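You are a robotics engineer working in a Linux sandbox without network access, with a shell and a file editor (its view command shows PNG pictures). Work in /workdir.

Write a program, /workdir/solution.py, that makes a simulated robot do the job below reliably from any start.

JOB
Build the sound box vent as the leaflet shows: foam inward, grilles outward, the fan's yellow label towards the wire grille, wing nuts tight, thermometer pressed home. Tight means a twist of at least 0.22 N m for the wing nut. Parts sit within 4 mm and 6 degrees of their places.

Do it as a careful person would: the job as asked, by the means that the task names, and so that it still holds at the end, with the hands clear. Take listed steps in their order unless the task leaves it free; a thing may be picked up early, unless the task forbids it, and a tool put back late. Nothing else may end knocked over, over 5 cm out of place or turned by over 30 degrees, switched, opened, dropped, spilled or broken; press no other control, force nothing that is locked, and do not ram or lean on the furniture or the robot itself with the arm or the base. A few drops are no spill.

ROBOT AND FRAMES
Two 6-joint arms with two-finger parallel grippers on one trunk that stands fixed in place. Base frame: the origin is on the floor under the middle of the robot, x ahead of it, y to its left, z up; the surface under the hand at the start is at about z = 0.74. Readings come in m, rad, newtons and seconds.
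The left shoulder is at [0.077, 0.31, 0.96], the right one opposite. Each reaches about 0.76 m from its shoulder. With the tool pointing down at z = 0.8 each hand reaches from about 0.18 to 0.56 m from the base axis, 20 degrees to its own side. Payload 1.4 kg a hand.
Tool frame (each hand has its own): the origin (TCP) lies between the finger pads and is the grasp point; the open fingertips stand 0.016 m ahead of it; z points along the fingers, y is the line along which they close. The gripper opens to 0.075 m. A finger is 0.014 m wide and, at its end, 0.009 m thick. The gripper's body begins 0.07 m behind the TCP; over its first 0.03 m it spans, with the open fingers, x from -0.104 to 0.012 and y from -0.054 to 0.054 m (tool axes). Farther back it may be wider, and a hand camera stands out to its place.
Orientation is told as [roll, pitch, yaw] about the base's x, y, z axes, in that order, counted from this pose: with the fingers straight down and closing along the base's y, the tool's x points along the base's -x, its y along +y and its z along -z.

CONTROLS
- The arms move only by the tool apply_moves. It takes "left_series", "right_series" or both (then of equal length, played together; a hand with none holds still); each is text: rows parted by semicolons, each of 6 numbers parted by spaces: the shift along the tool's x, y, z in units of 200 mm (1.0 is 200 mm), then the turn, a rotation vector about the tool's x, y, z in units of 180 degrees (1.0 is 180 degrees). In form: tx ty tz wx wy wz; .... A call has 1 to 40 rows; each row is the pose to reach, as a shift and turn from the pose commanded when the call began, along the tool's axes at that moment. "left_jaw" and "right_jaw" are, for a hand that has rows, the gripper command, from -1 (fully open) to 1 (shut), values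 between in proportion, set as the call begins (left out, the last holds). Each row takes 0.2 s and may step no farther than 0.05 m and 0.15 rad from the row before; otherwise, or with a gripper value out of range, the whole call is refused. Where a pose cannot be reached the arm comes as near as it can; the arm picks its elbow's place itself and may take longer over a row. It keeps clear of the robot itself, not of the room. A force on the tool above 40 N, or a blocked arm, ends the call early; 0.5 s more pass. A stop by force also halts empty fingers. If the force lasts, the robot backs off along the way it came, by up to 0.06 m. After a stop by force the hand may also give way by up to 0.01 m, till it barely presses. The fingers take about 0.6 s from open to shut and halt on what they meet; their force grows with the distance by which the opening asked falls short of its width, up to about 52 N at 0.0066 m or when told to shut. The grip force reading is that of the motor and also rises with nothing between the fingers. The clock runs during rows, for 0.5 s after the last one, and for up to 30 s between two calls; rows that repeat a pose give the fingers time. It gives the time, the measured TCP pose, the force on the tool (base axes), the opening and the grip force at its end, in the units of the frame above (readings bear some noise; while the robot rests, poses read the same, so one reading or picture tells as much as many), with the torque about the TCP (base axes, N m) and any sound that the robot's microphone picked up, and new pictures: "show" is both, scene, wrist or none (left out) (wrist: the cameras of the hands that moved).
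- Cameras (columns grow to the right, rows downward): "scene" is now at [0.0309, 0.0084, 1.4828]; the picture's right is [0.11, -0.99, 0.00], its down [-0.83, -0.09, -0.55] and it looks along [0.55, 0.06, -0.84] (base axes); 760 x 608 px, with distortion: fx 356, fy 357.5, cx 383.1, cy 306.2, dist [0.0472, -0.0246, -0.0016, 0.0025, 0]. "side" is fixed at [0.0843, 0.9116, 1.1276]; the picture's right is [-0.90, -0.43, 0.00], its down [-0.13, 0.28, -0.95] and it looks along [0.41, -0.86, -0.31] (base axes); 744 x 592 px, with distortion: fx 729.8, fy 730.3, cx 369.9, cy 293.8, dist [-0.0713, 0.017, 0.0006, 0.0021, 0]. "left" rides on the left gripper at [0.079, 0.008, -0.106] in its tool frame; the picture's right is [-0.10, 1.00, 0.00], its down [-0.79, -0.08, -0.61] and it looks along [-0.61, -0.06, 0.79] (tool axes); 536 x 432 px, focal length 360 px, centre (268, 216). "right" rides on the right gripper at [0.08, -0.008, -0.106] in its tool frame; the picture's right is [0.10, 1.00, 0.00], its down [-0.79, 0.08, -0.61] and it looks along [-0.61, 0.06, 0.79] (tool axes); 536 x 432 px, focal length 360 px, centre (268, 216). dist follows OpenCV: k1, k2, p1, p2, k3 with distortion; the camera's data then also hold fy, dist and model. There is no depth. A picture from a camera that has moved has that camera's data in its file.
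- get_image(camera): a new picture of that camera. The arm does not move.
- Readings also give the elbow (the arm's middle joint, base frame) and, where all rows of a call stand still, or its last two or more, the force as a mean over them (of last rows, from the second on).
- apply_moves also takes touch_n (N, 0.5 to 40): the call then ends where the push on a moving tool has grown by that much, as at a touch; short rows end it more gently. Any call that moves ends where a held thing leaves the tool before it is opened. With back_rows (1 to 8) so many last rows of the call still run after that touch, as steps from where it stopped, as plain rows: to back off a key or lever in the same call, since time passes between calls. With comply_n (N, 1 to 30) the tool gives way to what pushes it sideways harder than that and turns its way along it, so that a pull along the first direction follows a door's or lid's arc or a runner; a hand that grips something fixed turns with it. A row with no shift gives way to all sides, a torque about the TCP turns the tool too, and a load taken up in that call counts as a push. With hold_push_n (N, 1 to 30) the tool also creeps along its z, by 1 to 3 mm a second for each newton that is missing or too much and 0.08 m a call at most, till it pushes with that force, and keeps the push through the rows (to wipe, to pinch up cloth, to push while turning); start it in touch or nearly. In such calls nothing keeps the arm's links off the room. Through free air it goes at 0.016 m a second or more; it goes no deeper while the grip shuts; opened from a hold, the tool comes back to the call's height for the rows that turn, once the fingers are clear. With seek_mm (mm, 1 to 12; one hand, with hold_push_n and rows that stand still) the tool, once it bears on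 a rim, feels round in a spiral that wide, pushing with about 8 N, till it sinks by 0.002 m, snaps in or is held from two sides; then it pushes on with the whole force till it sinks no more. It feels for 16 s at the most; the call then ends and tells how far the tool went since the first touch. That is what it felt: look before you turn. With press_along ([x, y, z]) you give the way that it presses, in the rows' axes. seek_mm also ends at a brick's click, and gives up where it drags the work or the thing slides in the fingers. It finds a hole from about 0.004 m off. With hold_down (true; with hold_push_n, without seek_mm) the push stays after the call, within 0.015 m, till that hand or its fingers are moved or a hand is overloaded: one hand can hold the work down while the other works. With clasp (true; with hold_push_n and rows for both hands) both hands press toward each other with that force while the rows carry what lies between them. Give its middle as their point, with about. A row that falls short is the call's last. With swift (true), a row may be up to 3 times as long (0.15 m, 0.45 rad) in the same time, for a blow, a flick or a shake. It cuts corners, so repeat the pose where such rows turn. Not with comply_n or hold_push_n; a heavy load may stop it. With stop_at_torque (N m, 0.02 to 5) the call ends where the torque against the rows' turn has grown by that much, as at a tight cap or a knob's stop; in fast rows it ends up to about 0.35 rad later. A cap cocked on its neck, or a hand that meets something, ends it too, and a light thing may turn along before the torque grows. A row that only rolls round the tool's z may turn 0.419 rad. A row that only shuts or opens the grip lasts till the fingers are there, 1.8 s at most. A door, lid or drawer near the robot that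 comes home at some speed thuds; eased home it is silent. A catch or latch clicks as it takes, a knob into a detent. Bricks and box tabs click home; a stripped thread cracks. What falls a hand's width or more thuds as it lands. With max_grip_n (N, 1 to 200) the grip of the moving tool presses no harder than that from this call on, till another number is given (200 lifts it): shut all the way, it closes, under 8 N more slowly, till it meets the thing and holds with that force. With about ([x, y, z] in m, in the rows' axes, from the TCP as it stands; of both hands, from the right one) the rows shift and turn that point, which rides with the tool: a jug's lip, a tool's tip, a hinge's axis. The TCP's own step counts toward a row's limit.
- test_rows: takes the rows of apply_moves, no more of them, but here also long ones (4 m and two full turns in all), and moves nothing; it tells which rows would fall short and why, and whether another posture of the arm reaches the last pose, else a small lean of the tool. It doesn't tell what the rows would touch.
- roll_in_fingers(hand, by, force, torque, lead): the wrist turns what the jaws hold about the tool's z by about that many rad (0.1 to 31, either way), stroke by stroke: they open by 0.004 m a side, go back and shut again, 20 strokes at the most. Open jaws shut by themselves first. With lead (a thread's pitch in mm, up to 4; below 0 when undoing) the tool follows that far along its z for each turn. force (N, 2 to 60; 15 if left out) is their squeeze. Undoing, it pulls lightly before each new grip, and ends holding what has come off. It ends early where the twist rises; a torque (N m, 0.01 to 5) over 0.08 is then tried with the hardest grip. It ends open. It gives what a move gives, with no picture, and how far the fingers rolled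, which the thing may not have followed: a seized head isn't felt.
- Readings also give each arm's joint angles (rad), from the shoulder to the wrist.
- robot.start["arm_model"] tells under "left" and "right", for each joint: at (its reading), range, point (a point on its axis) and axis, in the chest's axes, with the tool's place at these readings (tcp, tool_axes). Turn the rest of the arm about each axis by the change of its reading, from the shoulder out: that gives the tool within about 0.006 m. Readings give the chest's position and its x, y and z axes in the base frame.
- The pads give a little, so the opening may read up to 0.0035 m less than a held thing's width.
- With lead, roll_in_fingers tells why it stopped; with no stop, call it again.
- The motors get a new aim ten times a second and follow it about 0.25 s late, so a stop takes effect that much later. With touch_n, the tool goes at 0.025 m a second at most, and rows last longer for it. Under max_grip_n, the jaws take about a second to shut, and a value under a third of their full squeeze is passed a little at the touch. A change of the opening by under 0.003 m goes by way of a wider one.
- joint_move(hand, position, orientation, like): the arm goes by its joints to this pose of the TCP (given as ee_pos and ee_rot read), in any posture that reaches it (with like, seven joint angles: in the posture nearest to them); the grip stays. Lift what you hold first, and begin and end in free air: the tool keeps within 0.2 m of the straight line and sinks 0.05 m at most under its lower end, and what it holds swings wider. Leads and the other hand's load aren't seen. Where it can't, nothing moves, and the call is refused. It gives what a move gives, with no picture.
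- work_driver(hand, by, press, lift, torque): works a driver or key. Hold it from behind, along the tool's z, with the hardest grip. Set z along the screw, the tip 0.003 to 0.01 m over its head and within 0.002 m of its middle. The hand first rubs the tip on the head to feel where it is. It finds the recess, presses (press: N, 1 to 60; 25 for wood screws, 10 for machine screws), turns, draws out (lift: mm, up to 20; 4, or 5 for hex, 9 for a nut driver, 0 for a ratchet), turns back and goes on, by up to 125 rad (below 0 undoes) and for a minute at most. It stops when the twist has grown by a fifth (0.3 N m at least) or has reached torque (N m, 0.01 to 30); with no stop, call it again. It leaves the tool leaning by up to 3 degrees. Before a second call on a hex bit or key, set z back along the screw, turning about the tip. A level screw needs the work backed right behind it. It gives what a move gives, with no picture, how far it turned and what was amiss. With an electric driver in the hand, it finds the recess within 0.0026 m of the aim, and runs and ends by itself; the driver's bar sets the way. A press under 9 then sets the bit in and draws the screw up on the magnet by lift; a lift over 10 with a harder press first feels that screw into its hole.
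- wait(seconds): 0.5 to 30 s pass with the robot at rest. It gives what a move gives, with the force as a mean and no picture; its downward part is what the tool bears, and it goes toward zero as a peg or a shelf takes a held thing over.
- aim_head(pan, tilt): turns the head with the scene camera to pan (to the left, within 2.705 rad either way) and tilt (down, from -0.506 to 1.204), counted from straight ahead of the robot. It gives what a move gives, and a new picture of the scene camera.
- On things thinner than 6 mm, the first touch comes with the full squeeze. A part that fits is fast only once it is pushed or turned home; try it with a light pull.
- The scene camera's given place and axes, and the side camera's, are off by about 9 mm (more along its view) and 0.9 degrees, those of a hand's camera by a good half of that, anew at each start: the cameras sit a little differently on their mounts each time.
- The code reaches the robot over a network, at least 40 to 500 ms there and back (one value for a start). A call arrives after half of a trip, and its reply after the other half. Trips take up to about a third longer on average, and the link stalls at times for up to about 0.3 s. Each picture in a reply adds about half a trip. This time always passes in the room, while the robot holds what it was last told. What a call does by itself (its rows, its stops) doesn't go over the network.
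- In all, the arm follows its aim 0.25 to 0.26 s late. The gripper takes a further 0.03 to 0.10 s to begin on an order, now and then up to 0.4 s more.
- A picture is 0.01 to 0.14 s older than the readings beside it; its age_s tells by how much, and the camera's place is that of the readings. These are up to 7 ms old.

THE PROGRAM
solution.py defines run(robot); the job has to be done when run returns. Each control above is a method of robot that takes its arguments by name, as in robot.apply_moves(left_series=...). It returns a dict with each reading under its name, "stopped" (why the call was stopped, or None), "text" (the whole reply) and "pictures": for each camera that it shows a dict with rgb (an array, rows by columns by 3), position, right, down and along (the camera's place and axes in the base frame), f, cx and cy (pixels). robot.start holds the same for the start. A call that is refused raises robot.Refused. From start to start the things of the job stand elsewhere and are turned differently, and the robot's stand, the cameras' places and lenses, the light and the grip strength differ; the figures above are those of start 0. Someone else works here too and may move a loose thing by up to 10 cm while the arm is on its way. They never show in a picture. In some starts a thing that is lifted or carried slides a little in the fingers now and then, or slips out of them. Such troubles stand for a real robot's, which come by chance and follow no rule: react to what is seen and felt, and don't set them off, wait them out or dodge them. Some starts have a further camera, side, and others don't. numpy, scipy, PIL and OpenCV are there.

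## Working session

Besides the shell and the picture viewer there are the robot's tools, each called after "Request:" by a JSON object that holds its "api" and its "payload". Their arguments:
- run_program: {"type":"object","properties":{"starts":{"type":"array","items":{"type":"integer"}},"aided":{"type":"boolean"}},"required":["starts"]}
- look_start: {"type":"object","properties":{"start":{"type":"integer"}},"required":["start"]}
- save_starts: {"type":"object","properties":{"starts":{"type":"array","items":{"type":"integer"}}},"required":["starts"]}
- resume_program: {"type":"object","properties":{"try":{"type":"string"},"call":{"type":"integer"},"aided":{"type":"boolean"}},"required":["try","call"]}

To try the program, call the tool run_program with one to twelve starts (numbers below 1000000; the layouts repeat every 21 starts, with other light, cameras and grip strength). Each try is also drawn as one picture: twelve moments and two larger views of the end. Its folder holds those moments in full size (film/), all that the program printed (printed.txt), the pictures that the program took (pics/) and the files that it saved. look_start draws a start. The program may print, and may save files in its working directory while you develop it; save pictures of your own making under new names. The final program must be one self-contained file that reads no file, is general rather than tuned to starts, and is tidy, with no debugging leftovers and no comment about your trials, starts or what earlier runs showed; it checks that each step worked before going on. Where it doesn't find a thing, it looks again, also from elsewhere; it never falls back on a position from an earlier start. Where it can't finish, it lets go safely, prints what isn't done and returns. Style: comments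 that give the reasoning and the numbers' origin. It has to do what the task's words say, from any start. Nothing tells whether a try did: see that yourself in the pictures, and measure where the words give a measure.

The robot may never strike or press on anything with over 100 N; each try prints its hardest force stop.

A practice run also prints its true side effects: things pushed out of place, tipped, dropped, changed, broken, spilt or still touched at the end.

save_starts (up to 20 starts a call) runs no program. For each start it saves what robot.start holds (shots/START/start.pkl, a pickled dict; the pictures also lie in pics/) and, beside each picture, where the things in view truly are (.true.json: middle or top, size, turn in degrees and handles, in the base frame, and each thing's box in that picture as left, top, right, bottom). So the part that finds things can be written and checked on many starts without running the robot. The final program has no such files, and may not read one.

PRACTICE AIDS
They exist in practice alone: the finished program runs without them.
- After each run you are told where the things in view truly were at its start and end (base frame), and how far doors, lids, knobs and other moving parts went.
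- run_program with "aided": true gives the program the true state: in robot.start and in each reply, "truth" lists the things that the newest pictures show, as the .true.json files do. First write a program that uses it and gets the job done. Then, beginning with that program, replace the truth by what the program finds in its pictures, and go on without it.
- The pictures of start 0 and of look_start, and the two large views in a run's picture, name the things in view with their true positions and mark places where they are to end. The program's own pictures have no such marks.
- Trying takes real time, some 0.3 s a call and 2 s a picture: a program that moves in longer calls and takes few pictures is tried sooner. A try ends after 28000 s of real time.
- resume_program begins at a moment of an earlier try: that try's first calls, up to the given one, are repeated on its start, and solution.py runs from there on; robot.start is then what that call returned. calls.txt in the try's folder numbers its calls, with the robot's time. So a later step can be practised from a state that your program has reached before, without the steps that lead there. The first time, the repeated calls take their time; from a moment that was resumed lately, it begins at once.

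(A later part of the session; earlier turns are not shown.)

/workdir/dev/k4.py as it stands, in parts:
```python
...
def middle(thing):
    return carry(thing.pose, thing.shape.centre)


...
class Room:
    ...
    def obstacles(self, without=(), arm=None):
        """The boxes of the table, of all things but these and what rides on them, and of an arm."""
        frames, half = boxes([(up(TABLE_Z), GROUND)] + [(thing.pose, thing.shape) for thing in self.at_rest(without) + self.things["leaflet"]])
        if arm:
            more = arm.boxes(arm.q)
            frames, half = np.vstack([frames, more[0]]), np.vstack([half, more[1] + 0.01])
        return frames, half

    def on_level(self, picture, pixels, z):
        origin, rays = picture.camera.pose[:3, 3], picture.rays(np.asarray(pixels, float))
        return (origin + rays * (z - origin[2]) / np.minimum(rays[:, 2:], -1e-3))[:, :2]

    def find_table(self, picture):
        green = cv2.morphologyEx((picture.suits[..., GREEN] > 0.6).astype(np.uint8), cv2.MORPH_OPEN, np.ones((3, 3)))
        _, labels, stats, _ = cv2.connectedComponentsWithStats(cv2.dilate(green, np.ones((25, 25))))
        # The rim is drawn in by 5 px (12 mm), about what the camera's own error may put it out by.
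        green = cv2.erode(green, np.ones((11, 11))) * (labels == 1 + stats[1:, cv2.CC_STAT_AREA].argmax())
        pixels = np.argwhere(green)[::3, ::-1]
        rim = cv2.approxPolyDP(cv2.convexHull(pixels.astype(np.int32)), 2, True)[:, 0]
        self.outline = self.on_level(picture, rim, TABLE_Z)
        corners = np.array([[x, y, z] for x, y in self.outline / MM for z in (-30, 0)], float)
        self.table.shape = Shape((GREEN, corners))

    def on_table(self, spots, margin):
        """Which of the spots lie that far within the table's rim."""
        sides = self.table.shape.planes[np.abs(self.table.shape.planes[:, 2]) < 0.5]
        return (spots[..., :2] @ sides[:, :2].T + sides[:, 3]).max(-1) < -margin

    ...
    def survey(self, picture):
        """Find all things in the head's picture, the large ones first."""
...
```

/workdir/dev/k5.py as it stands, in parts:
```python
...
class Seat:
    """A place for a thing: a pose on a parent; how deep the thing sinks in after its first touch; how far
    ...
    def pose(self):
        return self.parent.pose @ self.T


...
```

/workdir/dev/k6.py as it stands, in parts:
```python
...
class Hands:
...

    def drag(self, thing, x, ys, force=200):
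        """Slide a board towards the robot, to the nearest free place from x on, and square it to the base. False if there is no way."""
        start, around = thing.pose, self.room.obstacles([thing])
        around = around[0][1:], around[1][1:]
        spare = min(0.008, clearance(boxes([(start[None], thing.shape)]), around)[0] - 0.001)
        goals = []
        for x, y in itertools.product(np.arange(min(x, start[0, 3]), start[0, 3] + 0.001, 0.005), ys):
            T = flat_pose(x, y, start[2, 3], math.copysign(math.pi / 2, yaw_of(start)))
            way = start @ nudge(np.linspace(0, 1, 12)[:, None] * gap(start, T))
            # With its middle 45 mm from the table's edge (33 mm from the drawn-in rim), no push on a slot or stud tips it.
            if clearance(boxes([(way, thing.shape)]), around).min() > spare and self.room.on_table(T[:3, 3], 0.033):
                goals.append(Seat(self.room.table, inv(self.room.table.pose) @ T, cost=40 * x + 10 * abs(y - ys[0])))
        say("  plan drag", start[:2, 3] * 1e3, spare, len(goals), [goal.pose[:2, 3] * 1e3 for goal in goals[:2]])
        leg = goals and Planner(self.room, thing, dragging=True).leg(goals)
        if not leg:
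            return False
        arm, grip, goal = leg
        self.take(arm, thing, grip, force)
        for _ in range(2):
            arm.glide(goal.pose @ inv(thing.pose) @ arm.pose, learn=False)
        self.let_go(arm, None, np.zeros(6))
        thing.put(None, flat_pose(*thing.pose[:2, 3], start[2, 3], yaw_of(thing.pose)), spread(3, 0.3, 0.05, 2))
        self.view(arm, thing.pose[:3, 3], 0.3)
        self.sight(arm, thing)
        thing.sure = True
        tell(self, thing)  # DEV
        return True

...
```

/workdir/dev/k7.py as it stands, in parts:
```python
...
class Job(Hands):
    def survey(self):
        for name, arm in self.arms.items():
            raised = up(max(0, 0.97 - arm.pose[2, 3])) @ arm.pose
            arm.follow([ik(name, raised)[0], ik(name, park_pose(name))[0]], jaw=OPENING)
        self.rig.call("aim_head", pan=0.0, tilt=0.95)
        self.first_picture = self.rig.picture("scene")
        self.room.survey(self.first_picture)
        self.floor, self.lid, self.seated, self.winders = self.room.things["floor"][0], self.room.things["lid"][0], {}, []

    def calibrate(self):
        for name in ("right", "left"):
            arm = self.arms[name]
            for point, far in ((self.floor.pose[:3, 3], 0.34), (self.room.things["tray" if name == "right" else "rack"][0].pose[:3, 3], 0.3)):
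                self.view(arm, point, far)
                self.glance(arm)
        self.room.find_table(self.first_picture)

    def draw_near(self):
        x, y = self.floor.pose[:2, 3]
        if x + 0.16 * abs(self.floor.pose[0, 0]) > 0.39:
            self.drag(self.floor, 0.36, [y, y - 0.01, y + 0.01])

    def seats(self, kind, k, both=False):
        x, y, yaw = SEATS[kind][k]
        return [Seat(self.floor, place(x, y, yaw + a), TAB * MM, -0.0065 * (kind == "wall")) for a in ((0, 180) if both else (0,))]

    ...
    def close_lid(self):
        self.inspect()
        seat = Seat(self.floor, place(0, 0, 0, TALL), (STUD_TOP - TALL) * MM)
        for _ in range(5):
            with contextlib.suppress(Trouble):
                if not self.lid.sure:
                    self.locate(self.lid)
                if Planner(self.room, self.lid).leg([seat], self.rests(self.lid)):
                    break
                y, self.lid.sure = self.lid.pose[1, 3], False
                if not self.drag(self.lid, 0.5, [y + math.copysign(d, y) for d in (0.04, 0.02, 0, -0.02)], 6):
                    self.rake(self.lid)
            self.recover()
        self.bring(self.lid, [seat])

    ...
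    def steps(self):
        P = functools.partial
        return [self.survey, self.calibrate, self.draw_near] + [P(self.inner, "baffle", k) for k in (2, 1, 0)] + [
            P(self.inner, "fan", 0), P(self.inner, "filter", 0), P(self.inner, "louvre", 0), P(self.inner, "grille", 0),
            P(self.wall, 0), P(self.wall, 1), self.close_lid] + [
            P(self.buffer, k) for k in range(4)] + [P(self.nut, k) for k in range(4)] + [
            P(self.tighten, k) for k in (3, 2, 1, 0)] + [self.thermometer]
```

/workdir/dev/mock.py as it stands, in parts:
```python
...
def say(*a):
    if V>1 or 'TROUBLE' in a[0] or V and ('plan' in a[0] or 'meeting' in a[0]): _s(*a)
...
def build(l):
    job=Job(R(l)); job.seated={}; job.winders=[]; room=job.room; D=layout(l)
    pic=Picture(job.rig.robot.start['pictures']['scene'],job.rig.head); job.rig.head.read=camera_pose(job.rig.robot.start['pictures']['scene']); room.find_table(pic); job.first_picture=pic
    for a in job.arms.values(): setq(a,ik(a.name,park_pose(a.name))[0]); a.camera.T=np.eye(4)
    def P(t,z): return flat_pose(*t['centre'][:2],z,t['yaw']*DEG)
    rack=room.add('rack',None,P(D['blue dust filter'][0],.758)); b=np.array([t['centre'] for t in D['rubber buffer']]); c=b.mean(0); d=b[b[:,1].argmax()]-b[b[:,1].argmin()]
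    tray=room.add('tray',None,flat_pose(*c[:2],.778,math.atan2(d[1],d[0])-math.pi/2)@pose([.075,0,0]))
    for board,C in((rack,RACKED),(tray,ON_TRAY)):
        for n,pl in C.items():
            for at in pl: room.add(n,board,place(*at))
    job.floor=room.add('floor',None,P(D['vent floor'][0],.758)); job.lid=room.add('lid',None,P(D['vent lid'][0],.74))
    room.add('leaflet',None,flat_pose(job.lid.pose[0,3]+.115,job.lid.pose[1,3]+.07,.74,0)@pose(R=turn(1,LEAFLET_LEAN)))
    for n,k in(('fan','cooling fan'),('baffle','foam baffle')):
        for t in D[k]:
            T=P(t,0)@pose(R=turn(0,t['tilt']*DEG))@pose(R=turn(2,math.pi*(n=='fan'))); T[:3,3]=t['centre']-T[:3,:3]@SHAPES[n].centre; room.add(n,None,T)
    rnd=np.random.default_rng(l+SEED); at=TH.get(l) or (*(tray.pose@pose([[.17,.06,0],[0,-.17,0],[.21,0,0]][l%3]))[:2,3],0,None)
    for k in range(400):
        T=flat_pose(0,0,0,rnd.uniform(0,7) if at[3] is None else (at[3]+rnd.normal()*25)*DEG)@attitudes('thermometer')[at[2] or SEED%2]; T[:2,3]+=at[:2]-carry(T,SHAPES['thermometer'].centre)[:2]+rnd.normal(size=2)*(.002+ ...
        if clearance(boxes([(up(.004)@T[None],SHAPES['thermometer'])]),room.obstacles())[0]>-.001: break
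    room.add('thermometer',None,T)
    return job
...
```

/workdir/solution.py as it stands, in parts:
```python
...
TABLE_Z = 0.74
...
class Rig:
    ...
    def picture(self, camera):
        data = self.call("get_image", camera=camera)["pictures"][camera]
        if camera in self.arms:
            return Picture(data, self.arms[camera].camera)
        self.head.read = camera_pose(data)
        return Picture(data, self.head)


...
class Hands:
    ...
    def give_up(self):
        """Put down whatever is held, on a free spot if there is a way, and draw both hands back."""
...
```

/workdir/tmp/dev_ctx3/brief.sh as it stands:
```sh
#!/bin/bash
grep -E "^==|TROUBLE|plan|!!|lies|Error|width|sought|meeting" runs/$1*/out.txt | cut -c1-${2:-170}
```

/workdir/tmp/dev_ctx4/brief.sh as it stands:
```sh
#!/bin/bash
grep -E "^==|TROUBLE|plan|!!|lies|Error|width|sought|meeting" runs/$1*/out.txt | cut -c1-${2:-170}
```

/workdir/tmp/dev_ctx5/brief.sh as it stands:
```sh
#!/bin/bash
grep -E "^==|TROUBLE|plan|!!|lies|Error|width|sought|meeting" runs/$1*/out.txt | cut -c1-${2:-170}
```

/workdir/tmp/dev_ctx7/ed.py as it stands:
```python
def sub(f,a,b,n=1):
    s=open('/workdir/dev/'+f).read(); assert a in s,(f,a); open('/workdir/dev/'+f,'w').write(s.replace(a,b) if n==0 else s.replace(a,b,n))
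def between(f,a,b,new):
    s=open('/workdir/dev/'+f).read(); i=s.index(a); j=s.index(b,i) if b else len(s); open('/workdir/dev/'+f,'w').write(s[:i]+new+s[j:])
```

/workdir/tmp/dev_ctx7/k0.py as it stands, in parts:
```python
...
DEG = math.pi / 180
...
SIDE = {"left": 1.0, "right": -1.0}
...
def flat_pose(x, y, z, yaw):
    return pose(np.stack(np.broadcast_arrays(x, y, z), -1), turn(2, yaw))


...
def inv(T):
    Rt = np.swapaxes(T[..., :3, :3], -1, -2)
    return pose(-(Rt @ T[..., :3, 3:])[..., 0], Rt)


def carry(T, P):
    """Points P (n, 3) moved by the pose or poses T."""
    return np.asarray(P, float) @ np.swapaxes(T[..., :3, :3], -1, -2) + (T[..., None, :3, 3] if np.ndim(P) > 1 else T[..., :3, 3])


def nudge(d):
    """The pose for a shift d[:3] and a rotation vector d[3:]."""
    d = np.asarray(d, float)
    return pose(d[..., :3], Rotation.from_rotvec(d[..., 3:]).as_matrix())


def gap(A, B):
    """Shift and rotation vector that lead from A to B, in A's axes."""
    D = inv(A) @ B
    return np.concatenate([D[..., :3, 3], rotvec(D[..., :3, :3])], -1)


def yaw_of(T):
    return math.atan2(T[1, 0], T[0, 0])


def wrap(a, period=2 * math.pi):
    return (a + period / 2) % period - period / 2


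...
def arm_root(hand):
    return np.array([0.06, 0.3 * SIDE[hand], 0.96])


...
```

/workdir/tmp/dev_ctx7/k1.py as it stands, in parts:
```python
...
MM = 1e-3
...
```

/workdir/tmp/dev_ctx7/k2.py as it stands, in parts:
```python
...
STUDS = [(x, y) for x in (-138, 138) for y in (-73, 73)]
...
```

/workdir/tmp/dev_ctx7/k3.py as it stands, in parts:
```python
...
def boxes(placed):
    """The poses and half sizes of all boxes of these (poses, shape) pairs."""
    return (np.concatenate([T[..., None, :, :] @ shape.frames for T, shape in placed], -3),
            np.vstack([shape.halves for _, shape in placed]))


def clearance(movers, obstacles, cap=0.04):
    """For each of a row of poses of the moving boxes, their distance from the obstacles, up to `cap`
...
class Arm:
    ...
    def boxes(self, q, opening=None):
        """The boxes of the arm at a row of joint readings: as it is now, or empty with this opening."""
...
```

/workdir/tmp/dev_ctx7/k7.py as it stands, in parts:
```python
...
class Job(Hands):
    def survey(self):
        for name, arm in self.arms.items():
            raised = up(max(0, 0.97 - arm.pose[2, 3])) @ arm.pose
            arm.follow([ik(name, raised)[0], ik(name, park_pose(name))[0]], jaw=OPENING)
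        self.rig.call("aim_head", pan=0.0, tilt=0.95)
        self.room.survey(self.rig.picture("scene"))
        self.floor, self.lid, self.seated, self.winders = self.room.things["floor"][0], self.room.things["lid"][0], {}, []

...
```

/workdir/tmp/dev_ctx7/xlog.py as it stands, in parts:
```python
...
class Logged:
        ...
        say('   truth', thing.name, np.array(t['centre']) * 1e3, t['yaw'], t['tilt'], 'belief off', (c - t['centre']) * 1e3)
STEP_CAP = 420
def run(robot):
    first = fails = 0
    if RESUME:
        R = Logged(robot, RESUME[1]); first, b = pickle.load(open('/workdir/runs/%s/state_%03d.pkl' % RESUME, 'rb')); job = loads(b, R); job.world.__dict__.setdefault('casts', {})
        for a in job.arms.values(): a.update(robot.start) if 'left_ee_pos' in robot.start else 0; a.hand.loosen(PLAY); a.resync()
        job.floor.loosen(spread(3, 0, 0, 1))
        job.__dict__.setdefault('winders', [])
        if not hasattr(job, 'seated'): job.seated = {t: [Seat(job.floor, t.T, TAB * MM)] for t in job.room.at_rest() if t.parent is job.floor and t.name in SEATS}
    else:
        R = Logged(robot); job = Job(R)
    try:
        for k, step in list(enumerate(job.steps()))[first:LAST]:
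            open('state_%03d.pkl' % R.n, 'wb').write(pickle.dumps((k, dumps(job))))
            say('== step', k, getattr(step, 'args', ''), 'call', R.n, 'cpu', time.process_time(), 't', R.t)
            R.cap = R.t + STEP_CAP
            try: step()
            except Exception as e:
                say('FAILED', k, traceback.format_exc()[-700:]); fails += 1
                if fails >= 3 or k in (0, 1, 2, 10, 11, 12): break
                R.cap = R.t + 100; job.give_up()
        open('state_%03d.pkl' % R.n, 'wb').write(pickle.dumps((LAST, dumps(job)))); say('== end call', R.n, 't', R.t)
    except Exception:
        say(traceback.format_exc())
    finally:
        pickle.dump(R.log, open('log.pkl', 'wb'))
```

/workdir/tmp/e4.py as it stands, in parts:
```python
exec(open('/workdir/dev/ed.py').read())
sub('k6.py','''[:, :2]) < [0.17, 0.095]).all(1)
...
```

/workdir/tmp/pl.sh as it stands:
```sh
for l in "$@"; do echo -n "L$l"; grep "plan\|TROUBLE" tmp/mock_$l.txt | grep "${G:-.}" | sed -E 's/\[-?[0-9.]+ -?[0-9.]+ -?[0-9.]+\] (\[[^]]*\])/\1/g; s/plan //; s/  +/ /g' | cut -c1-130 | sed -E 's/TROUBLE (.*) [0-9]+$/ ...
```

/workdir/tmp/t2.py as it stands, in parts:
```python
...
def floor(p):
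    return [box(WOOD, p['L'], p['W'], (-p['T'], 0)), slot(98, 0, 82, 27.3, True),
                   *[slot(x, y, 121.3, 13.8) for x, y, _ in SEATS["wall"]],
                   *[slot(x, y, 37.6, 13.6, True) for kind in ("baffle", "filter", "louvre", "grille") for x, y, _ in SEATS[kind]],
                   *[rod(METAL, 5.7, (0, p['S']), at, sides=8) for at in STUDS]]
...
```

```bash
cd /workdir; export OMP_NUM_THREADS=1 OPENBLAS_NUM_THREADS=1; cat > tmp/e5.py <<'E'
exec(open('/workdir/dev/ed.py').read())
between('k6.py','    def drag(self','''        leg = goals and Planner''','''    def drag(self, thing, xs, ys, yaws, price, force=200):
        """Slide a board to the cheapest of these places that is free. False if there is no way."""
        start, around = thing.pose, self.room.obstacles([thing])
        around = around[0][1:], around[1][1:]
        spare = min(0.008, clearance(boxes([(start[None], thing.shape)]), around)[0] - 0.001)
        x, y, yaw = (v.ravel() for v in np.meshgrid(xs, ys, yaws))
        places = flat_pose(x, y, start[2, 3], yaw_of(start) + wrap(yaw - yaw_of(start), math.pi))
        free = np.all([clearance(boxes([(start @ nudge(part * gap(start, places)), thing.shape)]), around) > spare for part in np.linspace(0, 1, 7)], 0)
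        # With its middle 45 mm from the table's edge (33 mm from the drawn-in rim), no push on a slot or stud tips it.
        places = places[free & self.room.on_table(places[:, :3, 3], 0.033)]
        costs = price(places)
        goals = [Seat(self.room.table, inv(self.room.table.pose) @ places[k], cost=costs[k]) for k in np.argsort(costs)[:60]]
        say("  plan drag", start[:2, 3] * 1e3, spare, len(goals), [np.append(goal.pose[:2, 3] * 1e3, yaw_of(goal.pose) / DEG) for goal in goals[:1]])
''')
between('k7.py','''        x, y = self.floor.pose[:2, 3]
        if x + 0.16''','''    def seats(self''','''        """The lid can come no nearer than the floor lets it, and a hand can turn a nut only within 0.5 m of its arm's root."""
        def price(T):
            studs = carry(T, np.insert(np.array(STUDS) * MM, 2, 0, axis=1))
            far = np.min([np.linalg.norm((studs - arm_root(hand))[..., :2], axis=-1) for hand in SIDE], 0).max(-1)
            return 40 * T[:, 0, 3] + 120 * np.maximum(far - 0.465, 0) + 5 * np.abs(T[:, 0, 0]) + 10 * np.abs(T[:, 1, 3] - y)

        x, y = self.floor.pose[:2, 3]
        if x + 0.16 * abs(self.floor.pose[0, 0]) > 0.39:
            self.drag(self.floor, np.arange(min(x, 0.36), x + 0.001, 0.005), y + np.arange(-5, 6) * 0.01, np.arange(81, 100, 3) * DEG, price)

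''')
sub('k7.py','''                y, self.lid.sure = self.lid.pose[1, 3], False
                if not self.drag(self.lid, 0.5, [y + math.copysign(d, y) for d in (0.04, 0.02, 0, -0.02)], 6):
''','''                (x, y), self.lid.sure = self.lid.pose[:2, 3], False
                if not self.drag(self.lid, np.arange(0.48, x - 0.005, 0.005), y + np.arange(-4, 5) * 0.01, [yaw_of(self.floor.pose)],
                                 lambda T: 40 * T[:, 0, 3] - 10 * np.abs(T[:, 1, 3]), 6):
''')
E
python tmp/e5.py; time ONLY="(3,21)" timeout 560 ./mockall.sh 1 4 18 19 7 12 6; G="drag\|lid\|TROUB" sh tmp/pl.sh 4 6 7 12 18 19;  G="nut" sh tmp/pl.sh 4 18 19
```

```text
4 bafL bafL bafL fanR fanR filL louL louL griL walL walL walL lidL lidL bufR bufR bufR bufL bufR bufL nutR nutR nutR nutL nutR nutL [] calls 471 rows 5457 cpu 38
18 bafR bafL bafL fanR fanR filL louL louR griL griR walL walL walL lidR lidR bufR bufR bufR bufR bufL nutR nutR nutR nutR nutL [] calls 463 rows 5548 cpu 38
19 bafL bafL bafL bafL fanR fanL fanL filL louL griL griL walL walL walL lidL lidL bufR bufR bufR bufR bufL nutR nutR nutR nutL nutR nutL [] calls 481 rows 5554 cpu 30
7 bafL bafL bafL bafL fanR filL louL louR griL walL walL walL lidR lidR bufR bufR bufR bufR bufL nutR nutR nutR nutL nutR nutL [] calls 459 rows 5434 cpu 27
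12 bafL bafL bafL STAND fanR filL louL louR griL walL walL walL RAKE lidL lidL bufR bufR bufR bufR nutR nutR nutR nutL nutR nutL [] calls 443 rows 5350 cpu 25
6 bafL bafL bafL fanR filL louL louL griL walL walL walL RAKE lidL lidL bufR bufR bufR bufR bufL nutR nutR nutR nutL nutR nutL [] calls 446 rows 5180 cpu 22
L4 drag [471.0 109.0] 0.008 60 ([420.0 99.0 -99.0]); drag [671.0 107.0] 0.008 60 ([605.0 117.0 -99.0]); lid ((left [0.0 0.5 -0.9] 1)) 29.40 2 0;      2  lid ((left [0.0 0.0 -1.0] 1)) 8.27 2 12.00;

L6 drag [461.0 33.0] 0.008 60 ([410.0 33.0 -90.0]); drag [707.0 44.0] 0.008 60 ([590.0 64.0 -90.0]); rake lid left 20 7.54 [-64.1 8.8] [0.7 -0.4 -0.6] 18.43; drag [642.9 52.8] 0.008 50 ([590.0 62.8 -90.0]); lid ((left [0.1 0.4 -0.9] 1)) 29.16 2 0;      2  lid ((left [0.5 0.0 -0.8] 1)) 6.84 2 8.00;

L7 drag [495.0 -28.0] 0.008 60 ([405.0 -28.0 -90.0]); drag [698.0 -47.0] 0.008 60 ([585.0 -67.0 -90.0]); lid ((right [0.0 0.6 -0.8] 2)) 42.60 30 0; lid ((right [-0.5 -0.0 -0.8] 1)) 8.39 2 8.00; lid ((right [-0.6 0.0 -0.8] 1)) 8.27 2 12.00;

L12 drag [456.0 -28.0] 0.008 60 ([400.0 -28.0 -90.0]); drag [691.0 -3.0] 0.008 60 ([580.0 -43.0 -90.0]); rake lid right 15 7.43 [-41.5 3.1] [0.8 -0.0 -0.6] 21.60; drag [649.5 0.1] 0.008 60 ([580.0 40.1 -90.0]); lid ((left [0.4 0.4 -0.8] 1)) 30.76 26 0;      2  lid ((left [0.5 0.0 -0.8] 1)) 8.34 2 8.00;

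L18 drag [480.0 -92.0] 0.008 60 ([410.0 -92.0 -81.0]); drag [707.0 -105.0] 0.008 60 ([595.0 -115.0 -81.0]); lid ((right [0.0 0.6 -0.8] 2)) 32.38 26 0;      2  lid ((right [0.0 0.0 -1.0] 1)) 7.80 2 12.00;

L19 drag [461.0 94.0] 0.008 60 ([405.0 44.0 90.0]); drag [705.0 120.0] 0.008 60 ([585.0 150.0 -90.0]); lid ((left [0.0 0.5 -0.8] 23)) 31.62 56 0;      2  lid ((left [0.0 0.0 -1.0] 1)) 5.58 2 12.00;

L4 nut ((right [0.3 0.0 -1.0] 49)) 4.33 2 0; nut ((right [0.1 0.0 -1.0] 48)) 5.34 2 0; nut ((right [0.3 0.0 -1.0] 201) (left [0.0 0.0 -1.0] 1)) 11.07 12 0; nut ((left [0.0 0.0 -1.0] 1)) 4.02 2 0; nut ((right [0.3 0.0 -1.0] 183) (left [-0.1 0.0 -1.0] 1)) 11.39 12 0; nut ((left [-0.1 0.0 -1.0] 1)) 4.35 2 0;

L18 nut ((right [0.1 0.0 -1.0] 46)) 4.01 2 0; nut ((right [0.1 0.0 -1.0] 12)) 4.17 2 0; nut ((right [0.3 0.0 -1.0] 28)) 4.55 2 0; nut ((right [0.4 0.0 -0.9] 253) (left [0.3 0.0 -1.0] 8)) 12.19 18 0; nut ((left [0.3 0.0 -1.0] 8)) 4.71 2 0;

L19 nut ((right [0.1 0.0 -1.0] 21)) 4.05 2 0; nut ((right [0.1 0.0 -1.0] 3)) 4.28 2 0; nut ((right [0.3 0.0 -1.0] 326) (left [0.1 0.0 -1.0] 26)) 11.35 8 0; nut ((left [0.1 0.0 -1.0] 26)) 4.57 2 0; nut ((right [0.3 0.0 -1.0] 325) (left [0.4 0.0 -0.9] 18)) 11.93 12 0; nut ((left [0.4 0.0 -0.9] 18)) 5.13 2 0;

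real	1m40.603s
user	3m0.498s
sys	0m7.122s
```

```bash
cd /workdir; export OMP_NUM_THREADS=1 OPENBLAS_NUM_THREADS=1; cat > tmp/e6.py <<'E'
exec(open('/workdir/dev/ed.py').read())
sub('k4.py','''        self.outline = self.on_level(picture, rim, TABLE_Z)
''','''        self.rim = picture.rays(rim.astype(float)) @ picture.camera.pose[:3, :3]
        self.place_table()

    def place_table(self):
        """Lay the rim on the table's plane, by what is now known of the head camera's pose."""
        eye, rays = self.rig.head.pose[:3, 3], self.rim @ self.rig.head.pose[:3, :3].T
        self.outline = (eye + rays * (TABLE_Z - eye[2]) / np.minimum(rays[:, 2:], -1e-3))[:, :2]
''')
sub('k7.py','''        self.first_picture = self.rig.picture("scene")
        self.room.survey(self.first_picture)
''','''        self.room.survey(self.rig.picture("scene"))
''')
sub('k7.py','self.room.find_table(self.first_picture)','self.room.place_table()')
sub('mock.py','; job.first_picture=pic','')
between('xlog.py','STEP_CAP = 420',None,'''STEP_CAP = 420
def wanted(job, k):
    if MODE == 'full': return True
    if k in (3, 4, 5):
        bs = [b for b in job.room.things['baffle'] if b not in job.seated]
        if any(b.pose[2, 2] < .5 or middle(b)[0] > .74 for b in bs): return True
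    if k == 6 and job.room.things['fan'][0].pose[2, 2] < .5: return True
    return k in MODE
def run(robot):
    fails = 0
    R = Logged(robot); job = Job(R)
    try:
        for k, step in enumerate(job.steps()):
            if k and not wanted(job, k): continue
            say('== step', k, getattr(step, 'args', ''), 'call', R.n, 'cpu', time.process_time(), 't', R.t)
            R.cap = R.t + STEP_CAP
            try: step()
            except Exception as e:
                say('FAILED', k, traceback.format_exc()[-700:]); fails += 1
                if fails >= 3 or k in (0, 1, 2, 10, 11, 12): break
                R.cap = R.t + 100; job.give_up()
        R.cap = 1e9; job.give_up()
        say('== end call', R.n, 't', R.t)
    except Exception:
        say(traceback.format_exc())
    finally:
        pickle.dump(R.log, open('log.pkl', 'wb'))
''')
E
python tmp/e6.py; cat > mk.sh <<'E'
#!/bin/bash
cd /workdir; cat dev/k[0-9].py dev/xlog.py > solution.py
echo "MODE = ${1:-'full'}" >> solution.py
python -c "import ast;ast.parse(open('solution.py').read())"
E
./mk.sh "(1,2,10,11,12,25)"; ONLY="(1,4)" ./mockall.sh 1 7; sed -n '/def thermometer/,/def steps/p' dev/k7.py | head -12
```

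```text
7 floR bafL [] calls 32 rows 463 cpu 3
    def thermometer(self):
        """Stand its stem in the lid's hole, as deep as the grip allows, and push it home with the fingertips."""
        thing, home = self.room.things["thermometer"][0], place(*PROBE_HOLE, 0, LID)
        self.bring(thing, [Seat(self.lid, place(*PROBE_HOLE, yaw, LID + out), (30 - out) * MM, cost=out / 10)
                           for out in (8, 18) for yaw in range(0, 360, 30)])
        thing.loosen(spread(0, 5, 0, 0))
        tips = self.lid.pose @ home @ up(0.0098) @ np.array([tip_pinch(heading(a), tilt) for a in range(0, 360, 20) for tilt in (0, 12, 24)])
        for push in (0.015, 0.028, 0.04):
            options = [(strain(np.minimum(*arm.solve(up(np.array([[-push], [0.04]])) @ tips)[1])) - 3 * tips[:, 2, 2] * -1, arm) for arm in self.arms.values()]
            cost, arm = min(options, key=lambda option: option[0].min())
            grip = inv(self.lid.pose) @ tips[cost.argmin()]
            arm.jaw = 0.002
```

Request:
{"api": "run_program", "payload": {"starts": [133,138], "aided": true}}

```text
start 133: the program ran to its end; ended at 774 s after 306 calls; force stops 0; side effects: none; picture: runs/025_start133/film.png
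truly, at the start (base frame, m): vent floor middle [0.495, -0.028, 0.807], turned -90.0 degrees; side wall middle [0.56, 0.347, 0.797], turned 0.0 degrees; side wall middle [0.56, 0.292, 0.797], turned 0.0 degrees; foam baffle middle [0.656, 0.424, 0.788], turned 8.0 degrees; foam baffle middle [0.435, 0.438, 0.788], turned 168.0 degrees; foam baffle middle [0.79, 0.237, 0.788], turned 150.0 degrees; louvre panel middle [0.442, 0.173, 0.797], turned 0.0 degrees; wire grille panel middle [0.678, 0.173, 0.797], turned 0.0 degrees; blue dust filter middle [0.56, 0.175, 0.797], turned 0.0 degrees; cooling fan middle [0.568, -0.386, 0.818], turned 11.0 degrees; vent lid middle [0.698, -0.047, 0.755], turned -86.0 degrees; rubber buffer middle [0.433, -0.265, 0.782], turned -95.0 degrees; rubber buffer middle [0.428, -0.32, 0.782], turned -95.0 degrees; rubber buffer middle [0.423, -0.375, 0.782], turned -95.0 degrees; rubber buffer middle [0.419, -0.429, 0.782], turned -95.0 degrees; wing nut middle [0.493, -0.27, 0.787], turned -5.0 degrees
truly, at the end (base frame, m): vent floor middle [0.482, -0.029, 0.807], turned -88.0 degrees; side wall middle [0.456, -0.534, 0.748], turned -8.0 degrees; side wall middle [0.428, -0.03, 0.795], turned -88.0 degrees; foam baffle middle [0.468, -0.027, 0.795], turned 1.0 degrees; foam baffle middle [0.497, -0.076, 0.795], turned -179.0 degrees; foam baffle middle [0.494, 0.024, 0.795], turned -179.0 degrees; louvre panel middle [0.442, 0.173, 0.797], turned 0.0 degrees; wire grille panel middle [0.678, 0.173, 0.797], turned 0.0 degrees; blue dust filter middle [0.56, 0.175, 0.797], turned 0.0 degrees; cooling fan middle [0.568, -0.386, 0.818], turned 11.0 degrees; vent lid middle [0.698, -0.047, 0.755], turned -86.0 degrees; rubber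 buffer middle [0.433, -0.265, 0.782], turned -95.0 degrees; rubber buffer middle [0.428, -0.32, 0.782], turned -95.0 degrees; rubber buffer middle [0.423, -0.375, 0.782], turned -95.0 degrees; rubber buffer middle [0.419, -0.429, 0.782], turned -95.0 degrees; wing nut middle [0.493, -0.27, 0.787], turned -5.0 degrees

start 138: the program ran to its end; ended at 1023 s after 260 calls; force stops 0; side effects: none; picture: runs/025_start138/film.png
truly, at the start (base frame, m): vent floor middle [0.456, -0.028, 0.807], turned -90.0 degrees; side wall middle [0.568, 0.41, 0.797], turned 2.0 degrees; side wall middle [0.57, 0.355, 0.797], turned 2.0 degrees; foam baffle middle [0.467, 0.292, 0.797], turned 2.0 degrees; foam baffle middle [0.572, 0.295, 0.797], turned 2.0 degrees; foam baffle middle [0.504, 0.492, 0.788], turned -69.0 degrees; louvre panel middle [0.455, 0.233, 0.797], turned 2.0 degrees; wire grille panel middle [0.691, 0.24, 0.797], turned 2.0 degrees; blue dust filter middle [0.573, 0.238, 0.797], turned 2.0 degrees; cooling fan middle [0.431, -0.265, 0.752], turned 91.0 degrees; vent lid middle [0.691, -0.003, 0.755], turned -87.0 degrees; rubber buffer middle [0.522, -0.25, 0.782], turned -94.0 degrees; rubber buffer middle [0.519, -0.305, 0.782], turned -93.0 degrees; rubber buffer middle [0.516, -0.361, 0.782], turned -93.0 degrees; rubber buffer middle [0.513, -0.415, 0.782], turned -93.0 degrees; wing nut middle [0.581, -0.254, 0.787], turned -3.0 degrees
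truly, at the end (base frame, m): vent floor middle [0.414, -0.028, 0.807], turned -89.0 degrees; side wall middle [0.568, 0.402, 0.798], turned 2.0 degrees; side wall middle [0.361, -0.028, 0.795], turned -89.0 degrees; foam baffle middle [0.467, 0.292, 0.797], turned 2.0 degrees; foam baffle middle [0.572, 0.295, 0.797], turned 2.0 degrees; foam baffle middle [0.504, 0.492, 0.788], turned -69.0 degrees; louvre panel middle [0.455, 0.233, 0.797], turned 2.0 degrees; wire grille panel middle [0.691, 0.24, 0.797], turned 2.0 degrees; blue dust filter middle [0.573, 0.238, 0.797], turned 2.0 degrees; cooling fan middle [0.436, -0.264, 0.752], turned 87.0 degrees; vent lid middle [0.691, -0.003, 0.755], turned -87.0 degrees; rubber buffer middle [0.523, -0.25, 0.782], turned -94.0 degrees; rubber buffer middle [0.519, -0.305, 0.782], turned -94.0 degrees; rubber buffer middle [0.516, -0.361, 0.782], turned -93.0 degrees; rubber buffer middle [0.513, -0.415, 0.782], turned -93.0 degrees; wing nut middle [0.582, -0.254, 0.787], turned -3.0 degrees
```

```bash
cd /workdir; cat dev/brief.sh; for r in 133 138; do echo "--- $r"; grep -v "glance\|@\|confirm\|   aim\|loosened\|   find \(rack\|tray\|floor\|lid\|leaf\)" runs/025_start$r/out.txt | cut -c1-175 | awk '/   down/{d++; next} {if(d)printf "(%d downs)\n",d; d=0; print}' | head -75; done
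```

```text
#!/bin/bash
grep -E "^==|TROUBLE|FAILED|tight|pushed|plan|!!|lies|Error|width|sought|meeting" runs/$1*/out.txt | cut -c1-${2:-170}
--- 133
== step 0  call 0 cpu 0.65 t 0
   find fan False 2.67 (0.82 1404.74 1187.85) (2.25 2.97 0.65 0.37 -0.22 0.59 2.23) 14402 [564.4 -386.1 816.7] [0.0 0.0 1.0] -170.12
   find baffle False 2.68 (0.69 1961.29 1136.17) (2.96 2.98 2.94 2.85 2.84 2.30 2.19 2.98) 22854 [428.5 439.0 787.2] [-0.0 0.0 1.0] 168.89
   find baffle False 3.01 (0.74 1389.40 701.18) (3.31 3.18 3.22 3.19 3.15 1.90 2.28 3.24) 17958 [784.6 237.2 787.5] [-0.0 -0.0 1.0] -29.50
   find baffle False 3.01 (0.78 1165.11 674.17) (3.24 3.31 2.18 2.17 2.89 -0.78 2.47 3.29) 13062 [649.6 424.9 787.6] [-0.0 -0.0 1.0] -170.71
   find thermometer False 1.31 (0.44 250.88 238.14) (0.82 1.26 0.82 1.19 -0.12 0.93) 109440 [359.9 -60.2 765.7] [-1.0 0.1 -0.1] -92.92
== step 1  call 4 cpu 41.82 t 5.80
== step 2  call 13 cpu 48.43 t 69.00
  plan drag [491.5 -28.8] 0.008 60 ([475.0 -28.8 -87.0])
  plan floor ((right [0.0 -74.0 9.0] [0.0 0.0 -1.0] 1)) 28.10 2 0
   width 0.0223 0.0221 grip off [-0.7 -0.4 0.9] [0.3 -0.2 -0.0]
   truth floor [483.0 -29.0 807.0] -88.00 0 belief off [-1.4 0.6 -0.9]
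== step 3 (baffle 2) call 29 cpu 53.93 t 104.50
   find baffle False 2.54 (0.63 15719.81 8677.89) (2.95 3.04 0.09 1.04 1.83 2.92) 5113 [426.3 440.7 787.9] [0.0 0.0 1.0] 168.50
   truth baffle [435.0 438.0 788.0] 168.00 0 belief off [-8.7 2.7 -0.1]
  plan baffle ((left [19.0 0.0 72.3] [-0.5 -0.0 -0.8] 2)) 4.09 2 0
   width 0.0199 0.021 grip off [0.1 0.4 -0.3] [-0.1 -0.0 -0.3]
(12 downs)
  TROUBLE the baffle does not go home 80
  plan baffle ((left [17.4 -0.1 73.7] [-0.5 0.0 -0.9] 2)) 3.22 2 0
(14 downs)
   lies [-1.4 0.4 -0.5] [-0.0 0.2 -0.5]
   truth baffle [497.0 -76.0 795.0] -179.00 0 belief off [-2.0 1.3 -1.1]
== step 4 (baffle 1) call 129 cpu 74.03 t 280.90
   find baffle False 2.53 (0.61 15348.16 8398.38) (3.03 3.01 0.48 1.32 1.68 3.00) 7489 [649.6 429.5 787.6] [0.0 0.0 1.0] 8.48
   truth baffle [656.0 424.0 788.0] 8.00 0 belief off [-6.4 5.5 -0.4]
  plan baffle ((left [-19.0 0.0 72.3] [0.5 0.0 -0.8] 1)) 4.10 2 0
   width 0.0201 0.021 grip off [0.8 0.5 -0.4] [-0.5 -0.2 -0.0]
(3 downs)
   lies [0.8 -0.3 0.1] [0.0 -0.1 -0.0]
   truth baffle [468.0 -27.0 795.0] 2.00 0 belief off [-3.7 1.3 -0.6]
== step 5 (baffle 0) call 150 cpu 82.70 t 323.00
   find baffle False 2.70 (0.67 13357.37 7317.45) (3.20 3.15 3.14 -0.01 1.74 3.17) 12173 [784.3 242.0 787.7] [-0.0 0.0 1.0] -29.09
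   truth baffle [790.0 237.0 788.0] 150.00 0 belief off [-5.7 5.0 -0.3]
  plan baffle ((left [1.5 0.0 83.6] [1.0 0.0 -0.3] 32) (left [0.0 0.0 72.3] [0.3 0.0 -1.0] 1)) 14.33 3 24.00
   width 0.0202 0.021 grip off [3.9 0.3 -0.3] [-0.0 0.4 -0.0]
(1 downs)
   lies [5.3 13.2 1.2] [1.4 0.1 3.0]
   truth baffle [440.0 451.0 788.0] 158.00 0 belief off [-10.7 8.7 0.8]
  plan baffle ((left [0.0 0.0 72.3] [0.3 0.0 -1.0] 1)) 2.95 2 0
   width 0.02 0.021 grip off [-0.4 1.6 -0.5] [-0.2 -0.3 -0.1]
(4 downs)
   lies [1.0 -0.3 -0.4] [0.1 -0.1 -0.1]
   truth baffle [494.0 24.0 795.0] -179.00 0 belief off [-4.3 0.9 -1.2]
== step 10 (0) call 196 cpu 103.82 t 421.00
   inspect baffle (0.87 0.88) [0.1 0.2 -1.0] [-0.0 0.2 0.4]
   inspect baffle (0.88 0.88) [0.0 -0.1 0.3] [-0.1 -0.1 0.4]
   inspect baffle (0.82 0.83) [0.1 0.3 -1.2] [0.0 -0.1 -0.1]
  plan wall ((left [-60.0 2.2 73.0] [0.3 0.0 -1.0] 1)) 3.27 2 0
   width 0.016 0.0164 grip off [0.4 -0.3 -0.3] [0.1 0.3 0.1]
(3 downs)
   lies [0.1 0.1 0.2] [-0.2 -0.4 0.1]
   truth wall [428.0 -30.0 795.0] -88.00 0 belief off [-4.5 0.9 -0.2]
== step 11 (1) call 225 cpu 114.79 t 485.70
   inspect baffle (0.87 0.86) [0.3 0.2 0.1] [0.1 0.3 0.4]
   inspect baffle (0.82 0.82) [0.0 -0.0 0.3] [-0.1 0.0 0.2]
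   inspect baffle (0.84 0.84) [-0.3 0.3 0.3] [0.3 -0.3 -0.1]
   inspect wall (0.82 0.81) [-0.0 -0.1 -0.1] [-0.1 2.4 -0.3]
  plan wall ((left [0.0 2.2 73.0] [0.3 0.0 -1.0] 15) (right [-84.0 2.2 73.0] [0.9 0.0 -0.4] 20) (right [-12.0 2.2 73.0] [0.7 0.0 -0.7] 1)) 18.33 7 0
   width 0.0162 0.0164 grip off [0.2 0.5 -0.5] [0.0 0.1 0.3]
(1 downs)
   lies [3.5 -0.4 0.1] [0.0 -0.1 0.1]
   truth wall [502.0 273.0 808.0] 19.00 0 belief off [-4.4 4.8 -1.6]
  plan wall ((right [-135.0 2.2 43.0] [0.8 0.0 -0.5] 20) (right [-12.0 2.2 73.0] [0.7 0.0 -0.7] 1)) 14.37 6 0
   width 0.016 0.0164 grip off [-2.4 1.4 -0.0] [-0.3 -0.2 0.3]
(4 downs)
   lies [0.6 -0.6 -0.2] [0.0 -0.5 1.1]
   truth wall [442.0 -550.0 788.0] 0 0 belief off [3.3 1.6 -0.2]
  plan wall ((right [-12.0 2.2 73.0] [0.7 0.0 -0.7] 1)) 7.80 2 0
   width 0.016 0.0164 grip off [1.6 -0.2 -0.6] [0.1 0.3 0.1]
  TROUBLE the wall does not show in the fingers 280
  meeting right [-0.0 1.0 0.0 0.7 -0.0 -0.7] [-0.0 -1.0 -0.0 -0.6 -0.0 -0.8] [379.9 61.2 1006.6] 0.64 [57.0 -2.7 105.9 21.1 -1.0 54.5] [-25.4 -37.0 133.8 23.5 -23.3 -68.0]
  TROUBLE the wall does not show in the fingers 282
  plan wall ((right [-13.5 2.2 72.3] [0.7 -0.0 -0.7] 1)) 13.46 2 0
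  TROUBLE the wall does not show in the fingers 286
--- 138
== step 0  call 0 cpu 0.64 t 0
   find fan False 2.68 (0.64 2456.09 1338.37) (2.63 2.68 2.65 2.46 2.55 2.61 2.63) 9434 [433.1 -264.6 752.0] [0.0 -1.0 0.0] 0.04874
   find baffle False 3.09 (0.77 1757.77 893.57) (3.39 3.30 1.36 2.47 3.28 2.44 2.31 3.31) 14142 [521.2 492.1 787.5] [0.0 -0.0 1.0] 109.85
   find baffle False 2.01 (0.83 356.05 646.37) (2.44 2.51 2.49 2.49 2.47 0.30 1.49 2.49) 9102 [578.9 289.5 805.4] [0.0 0.0 1.0] 1.13
   find baffle False 2.00 (0.80 408.86 755.57) (2.50 2.48 2.45 0.20 0.26 1.08 1.56 2.49) 7662 [475.1 288.5 805.2] [0.0 -0.0 1.0] 1.15
   find thermometer False 2.06 (0.62 240.13 211.29) (2.06 1.80 1.75 1.15 1.93 0.97) 59400 [642.0 -510.3 756.5] [-0.1 -0.0 1.0] -74.79
== step 1  call 4 cpu 31.91 t 4.90
== step 2  call 14 cpu 38.00 t 75.90
  plan drag [464.2 -30.0] 0.008 60 ([410.0 -30.0 -90.0])
  plan floor ((right [0.0 -74.0 9.0] [0.0 0.0 -1.0] 1)) 19.05 2 0
   width 0.0222 0.0221 grip off [0.4 -0.5 0.8] [0.0 0.1 -0.1]
   truth floor [414.0 -28.0 807.0] -89.00 0 belief off [7.8 -1.3 -0.6]
== step 6 (fan 0) call 30 cpu 42.15 t 113.60
   find fan False 2.12 (0.45 34781.92 17355.15) (2.62 2.58 2.57 2.57 2.47) 3388 [435.4 -266.7 752.2] [1.0 0.0 -0.0] 90.09
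   truth fan [431.0 -265.0 752.0] 91.00 90 belief off [4.4 -1.7 0.2]
  plan stand up fan right 17 0.69 [371.7 -262.3 761.7 454.5 -268.0 824.1] [0.6 -0.0 -0.8]
   stroked [2.0 -0.3 0.8] [-3.5 0.4 0.9]
   find fan False 2.25 (0.53 25575.59 13792.28) (2.14 2.19 2.25 0.48 1.94) 3097 [440.0 -267.3 752.6] [-0.0 -1.0 -0.0] -2.30
   truth fan [434.0 -265.0 752.0] 89.00 90 belief off [6.0 -2.3 0.6]
  plan stand up fan right 12 0.61 [377.8 -263.1 761.7 455.4 -268.4 824.1] [0.6 -0.0 -0.8]
   stroked [2.4 -0.2 0.4] [-3.3 0.8 0.2]
   find fan False 2.37 (0.61 29238.55 16704.84) (2.37 2.30 2.33 0.32 2.09) 4105 [442.5 -266.3 752.9] [-0.1 -1.0 0.0] -3.91
   truth fan [436.0 -264.0 752.0] 87.00 90 belief off [6.5 -2.3 0.9]
  plan stand up fan right 12 0.57 [381.4 -262.2 761.7 456.0 -267.2 824.1] [0.6 -0.0 -0.8]
   stroked [0.5 -0.4 0.6] [-2.8 -0.4 0.4]
   find fan False 2.14 (0.54 25502.85 14417.28) (2.14 2.14 2.09 2.13 2.02) 3025 [441.9 -266.4 752.3] [1.0 -0.1 0.0] 85.76
   truth fan [436.0 -264.0 752.0] 87.00 90 belief off [5.9 -2.4 0.3]
  plan stand up fan right 12 0.58 [380.5 -262.3 761.7 456.2 -267.4 824.1] [0.6 -0.0 -0.8]
   stroked [-0.9 0.7 -0.1] [-2.6 0.1 -0.3]
   find fan False 2.66 (0.67 33562.24 19463.08) (2.66 1.06 0.61 1.84 2.27) 4033 [442.3 -267.0 752.5] [-0.1 -1.0 -0.0] -4.01
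   truth fan [436.0 -264.0 752.0] 87.00 90 belief off [6.3 -3.0 0.5]
  plan stand up fan right 12 0.57 [381.1 -262.9 761.7 456.5 -268.0 824.1] [0.6 -0.0 -0.8]
   stroked [-0.0 1.0 -0.8] [-1.9 -0.1 0.0]
   find fan False 2.29 (0.59 23407.99 14068.37) (1.96 2.29 2.25 2.27 2.10) 3097 [442.6 -267.3 752.7] [-1.0 0.1 -0.0] -93.73
   truth fan [436.0 -264.0 752.0] 87.00 90 belief off [6.6 -3.3 0.7]
  plan stand up fan right 12 0.57 [381.4 -263.2 761.7 456.5 -268.2 824.1] [0.6 -0.0 -0.8]
   stroked [0.5 0.3 -0.2] [-1.9 0.2 0.8]
   find fan False 2.49 (0.64 24058.75 13635.44) (2.03 2.49 2.37 2.43 2.19) 2809 [442.8 -266.8 752.7] [-1.0 0.1 0.0] -94.11
   truth fan [436.0 -264.0 752.0] 87.00 90 belief off [6.8 -2.8 0.7]
  plan stand up fan right 12 0.57 [381.5 -262.7 761.7 456.7 -267.7 824.1] [0.6 -0.0 -0.8]
   stroked [1.0 0.2 -0.3] [-2.3 0.0 1.0]
   find fan False 2.36 (0.58 31139.80 18363.47) (1.95 2.36 2.31 0.47 1.97) 4177 [443.4 -267.1 752.6] [-0.1 -1.0 0.0] -3.83
   truth fan [436.0 -264.0 752.0] 87.00 90 belief off [7.4 -3.1 0.6]
  plan stand up fan right 12 0.56 [382.4 -263.0 761.7 456.9 -268.0 824.1] [0.6 -0.0 -0.8]
   stroked [0.7 0.7 0.1] [-2.8 0.3 1.0]
   find fan False 2.51 (0.60 24958.56 13834.02) (2.10 2.14 2.51 2.42 2.19) 3025 [442.9 -267.0 752.5] [1.0 -0.1 0.0] 85.80
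   truth fan [436.0 -264.0 752.0] 87.00 90 belief off [6.9 -3.0 0.5]
  plan stand up fan right 12 0.57 [381.5 -262.9 761.7 457.0 -267.9 824.1] [0.6 -0.0 -0.8]
   stroked [0.8 0.5 0.9] [-3.1 -0.2 -0.1]
   find fan False 2.48 (0.60 26251.08 15221.58) (2.29 2.25 2.48 2.47 2.28) 2953 [443.1 -267.1 752.7] [-1.0 0.1 -0.0] -94.09
   truth fan [436.0 -264.0 752.0] 87.00 90 belief off [7.1 -3.1 0.7]
  plan stand up fan right 12 0.57 [381.9 -263.0 761.7 457.1 -268.0 824.1] [0.6 -0.0 -0.8]
   stroked [0.4 0.7 0.2] [-3.8 0.7 0.6]
   find fan False 2.56 (0.63 27057.22 15095.48) (2.13 2.56 2.24 2.49 2.15) 3961 [443.1 -267.0 752.5] [1.0 -0.1 0.0] 86.14
   truth fan [436.0 -264.0 752.0] 87.00 90 belief off [7.1 -3.0 0.5]
  plan stand up fan right 12 0.57 [382.0 -262.9 761.7 457.1 -267.9 824.1] [0.6 -0.0 -0.8]
   stroked [0.1 0.3 0.2] [-2.7 -0.6 0.1]
   find fan False 2.27 (0.56 23898.25 13539.22) (2.15 2.11 2.00 1.92 2.27) 2881 [443.0 -267.3 752.1] [-1.0 0.1 -0.0] -93.48
   truth fan [436.0 -264.0 752.0] 87.00 90 belief off [7.0 -3.3 0.1]
  plan stand up fan right 12 0.57 [381.7 -263.2 761.7 457.1 -268.3 824.1] [0.6 -0.0 -0.8]
   stroked [-1.6 2.0 0.2] [-2.4 -0.2 0.7]
   find fan False 2.12 (0.54 21669.89 13031.19) (2.07 2.12 2.12 2.09 2.12) 3313 [443.1 -267.7 752.2] [1.0 -0.1 0.0] 86.28
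   truth fan [436.0 -264.0 752.0] 87.00 90 belief off [7.1 -3.7 0.2]
  plan stand up fan right 12 0.57 [381.8 -263.6 761.7 457.1 -268.7 824.1] [0.6 -0.0 -0.8]
FAILED 6 ^^^^^^^^^^^^^^^^^^^^^^^^^^
  File "solution.py", line 950, in home_in
    self.glide(T)
    ~~~~~~~~~~^^^
  File "solution.py", line 936, in glide
    return self.follow(list(q), **options)
           ~~~~~~~~~~~^^^^^^^^^^^^^^^^^^^^
  File "solution.py", line 919, in follow
    reply = self.send(commands, **options)
  File "solution.py", line 899, in send
    reply = self.rig.call("apply_moves", **options)
```

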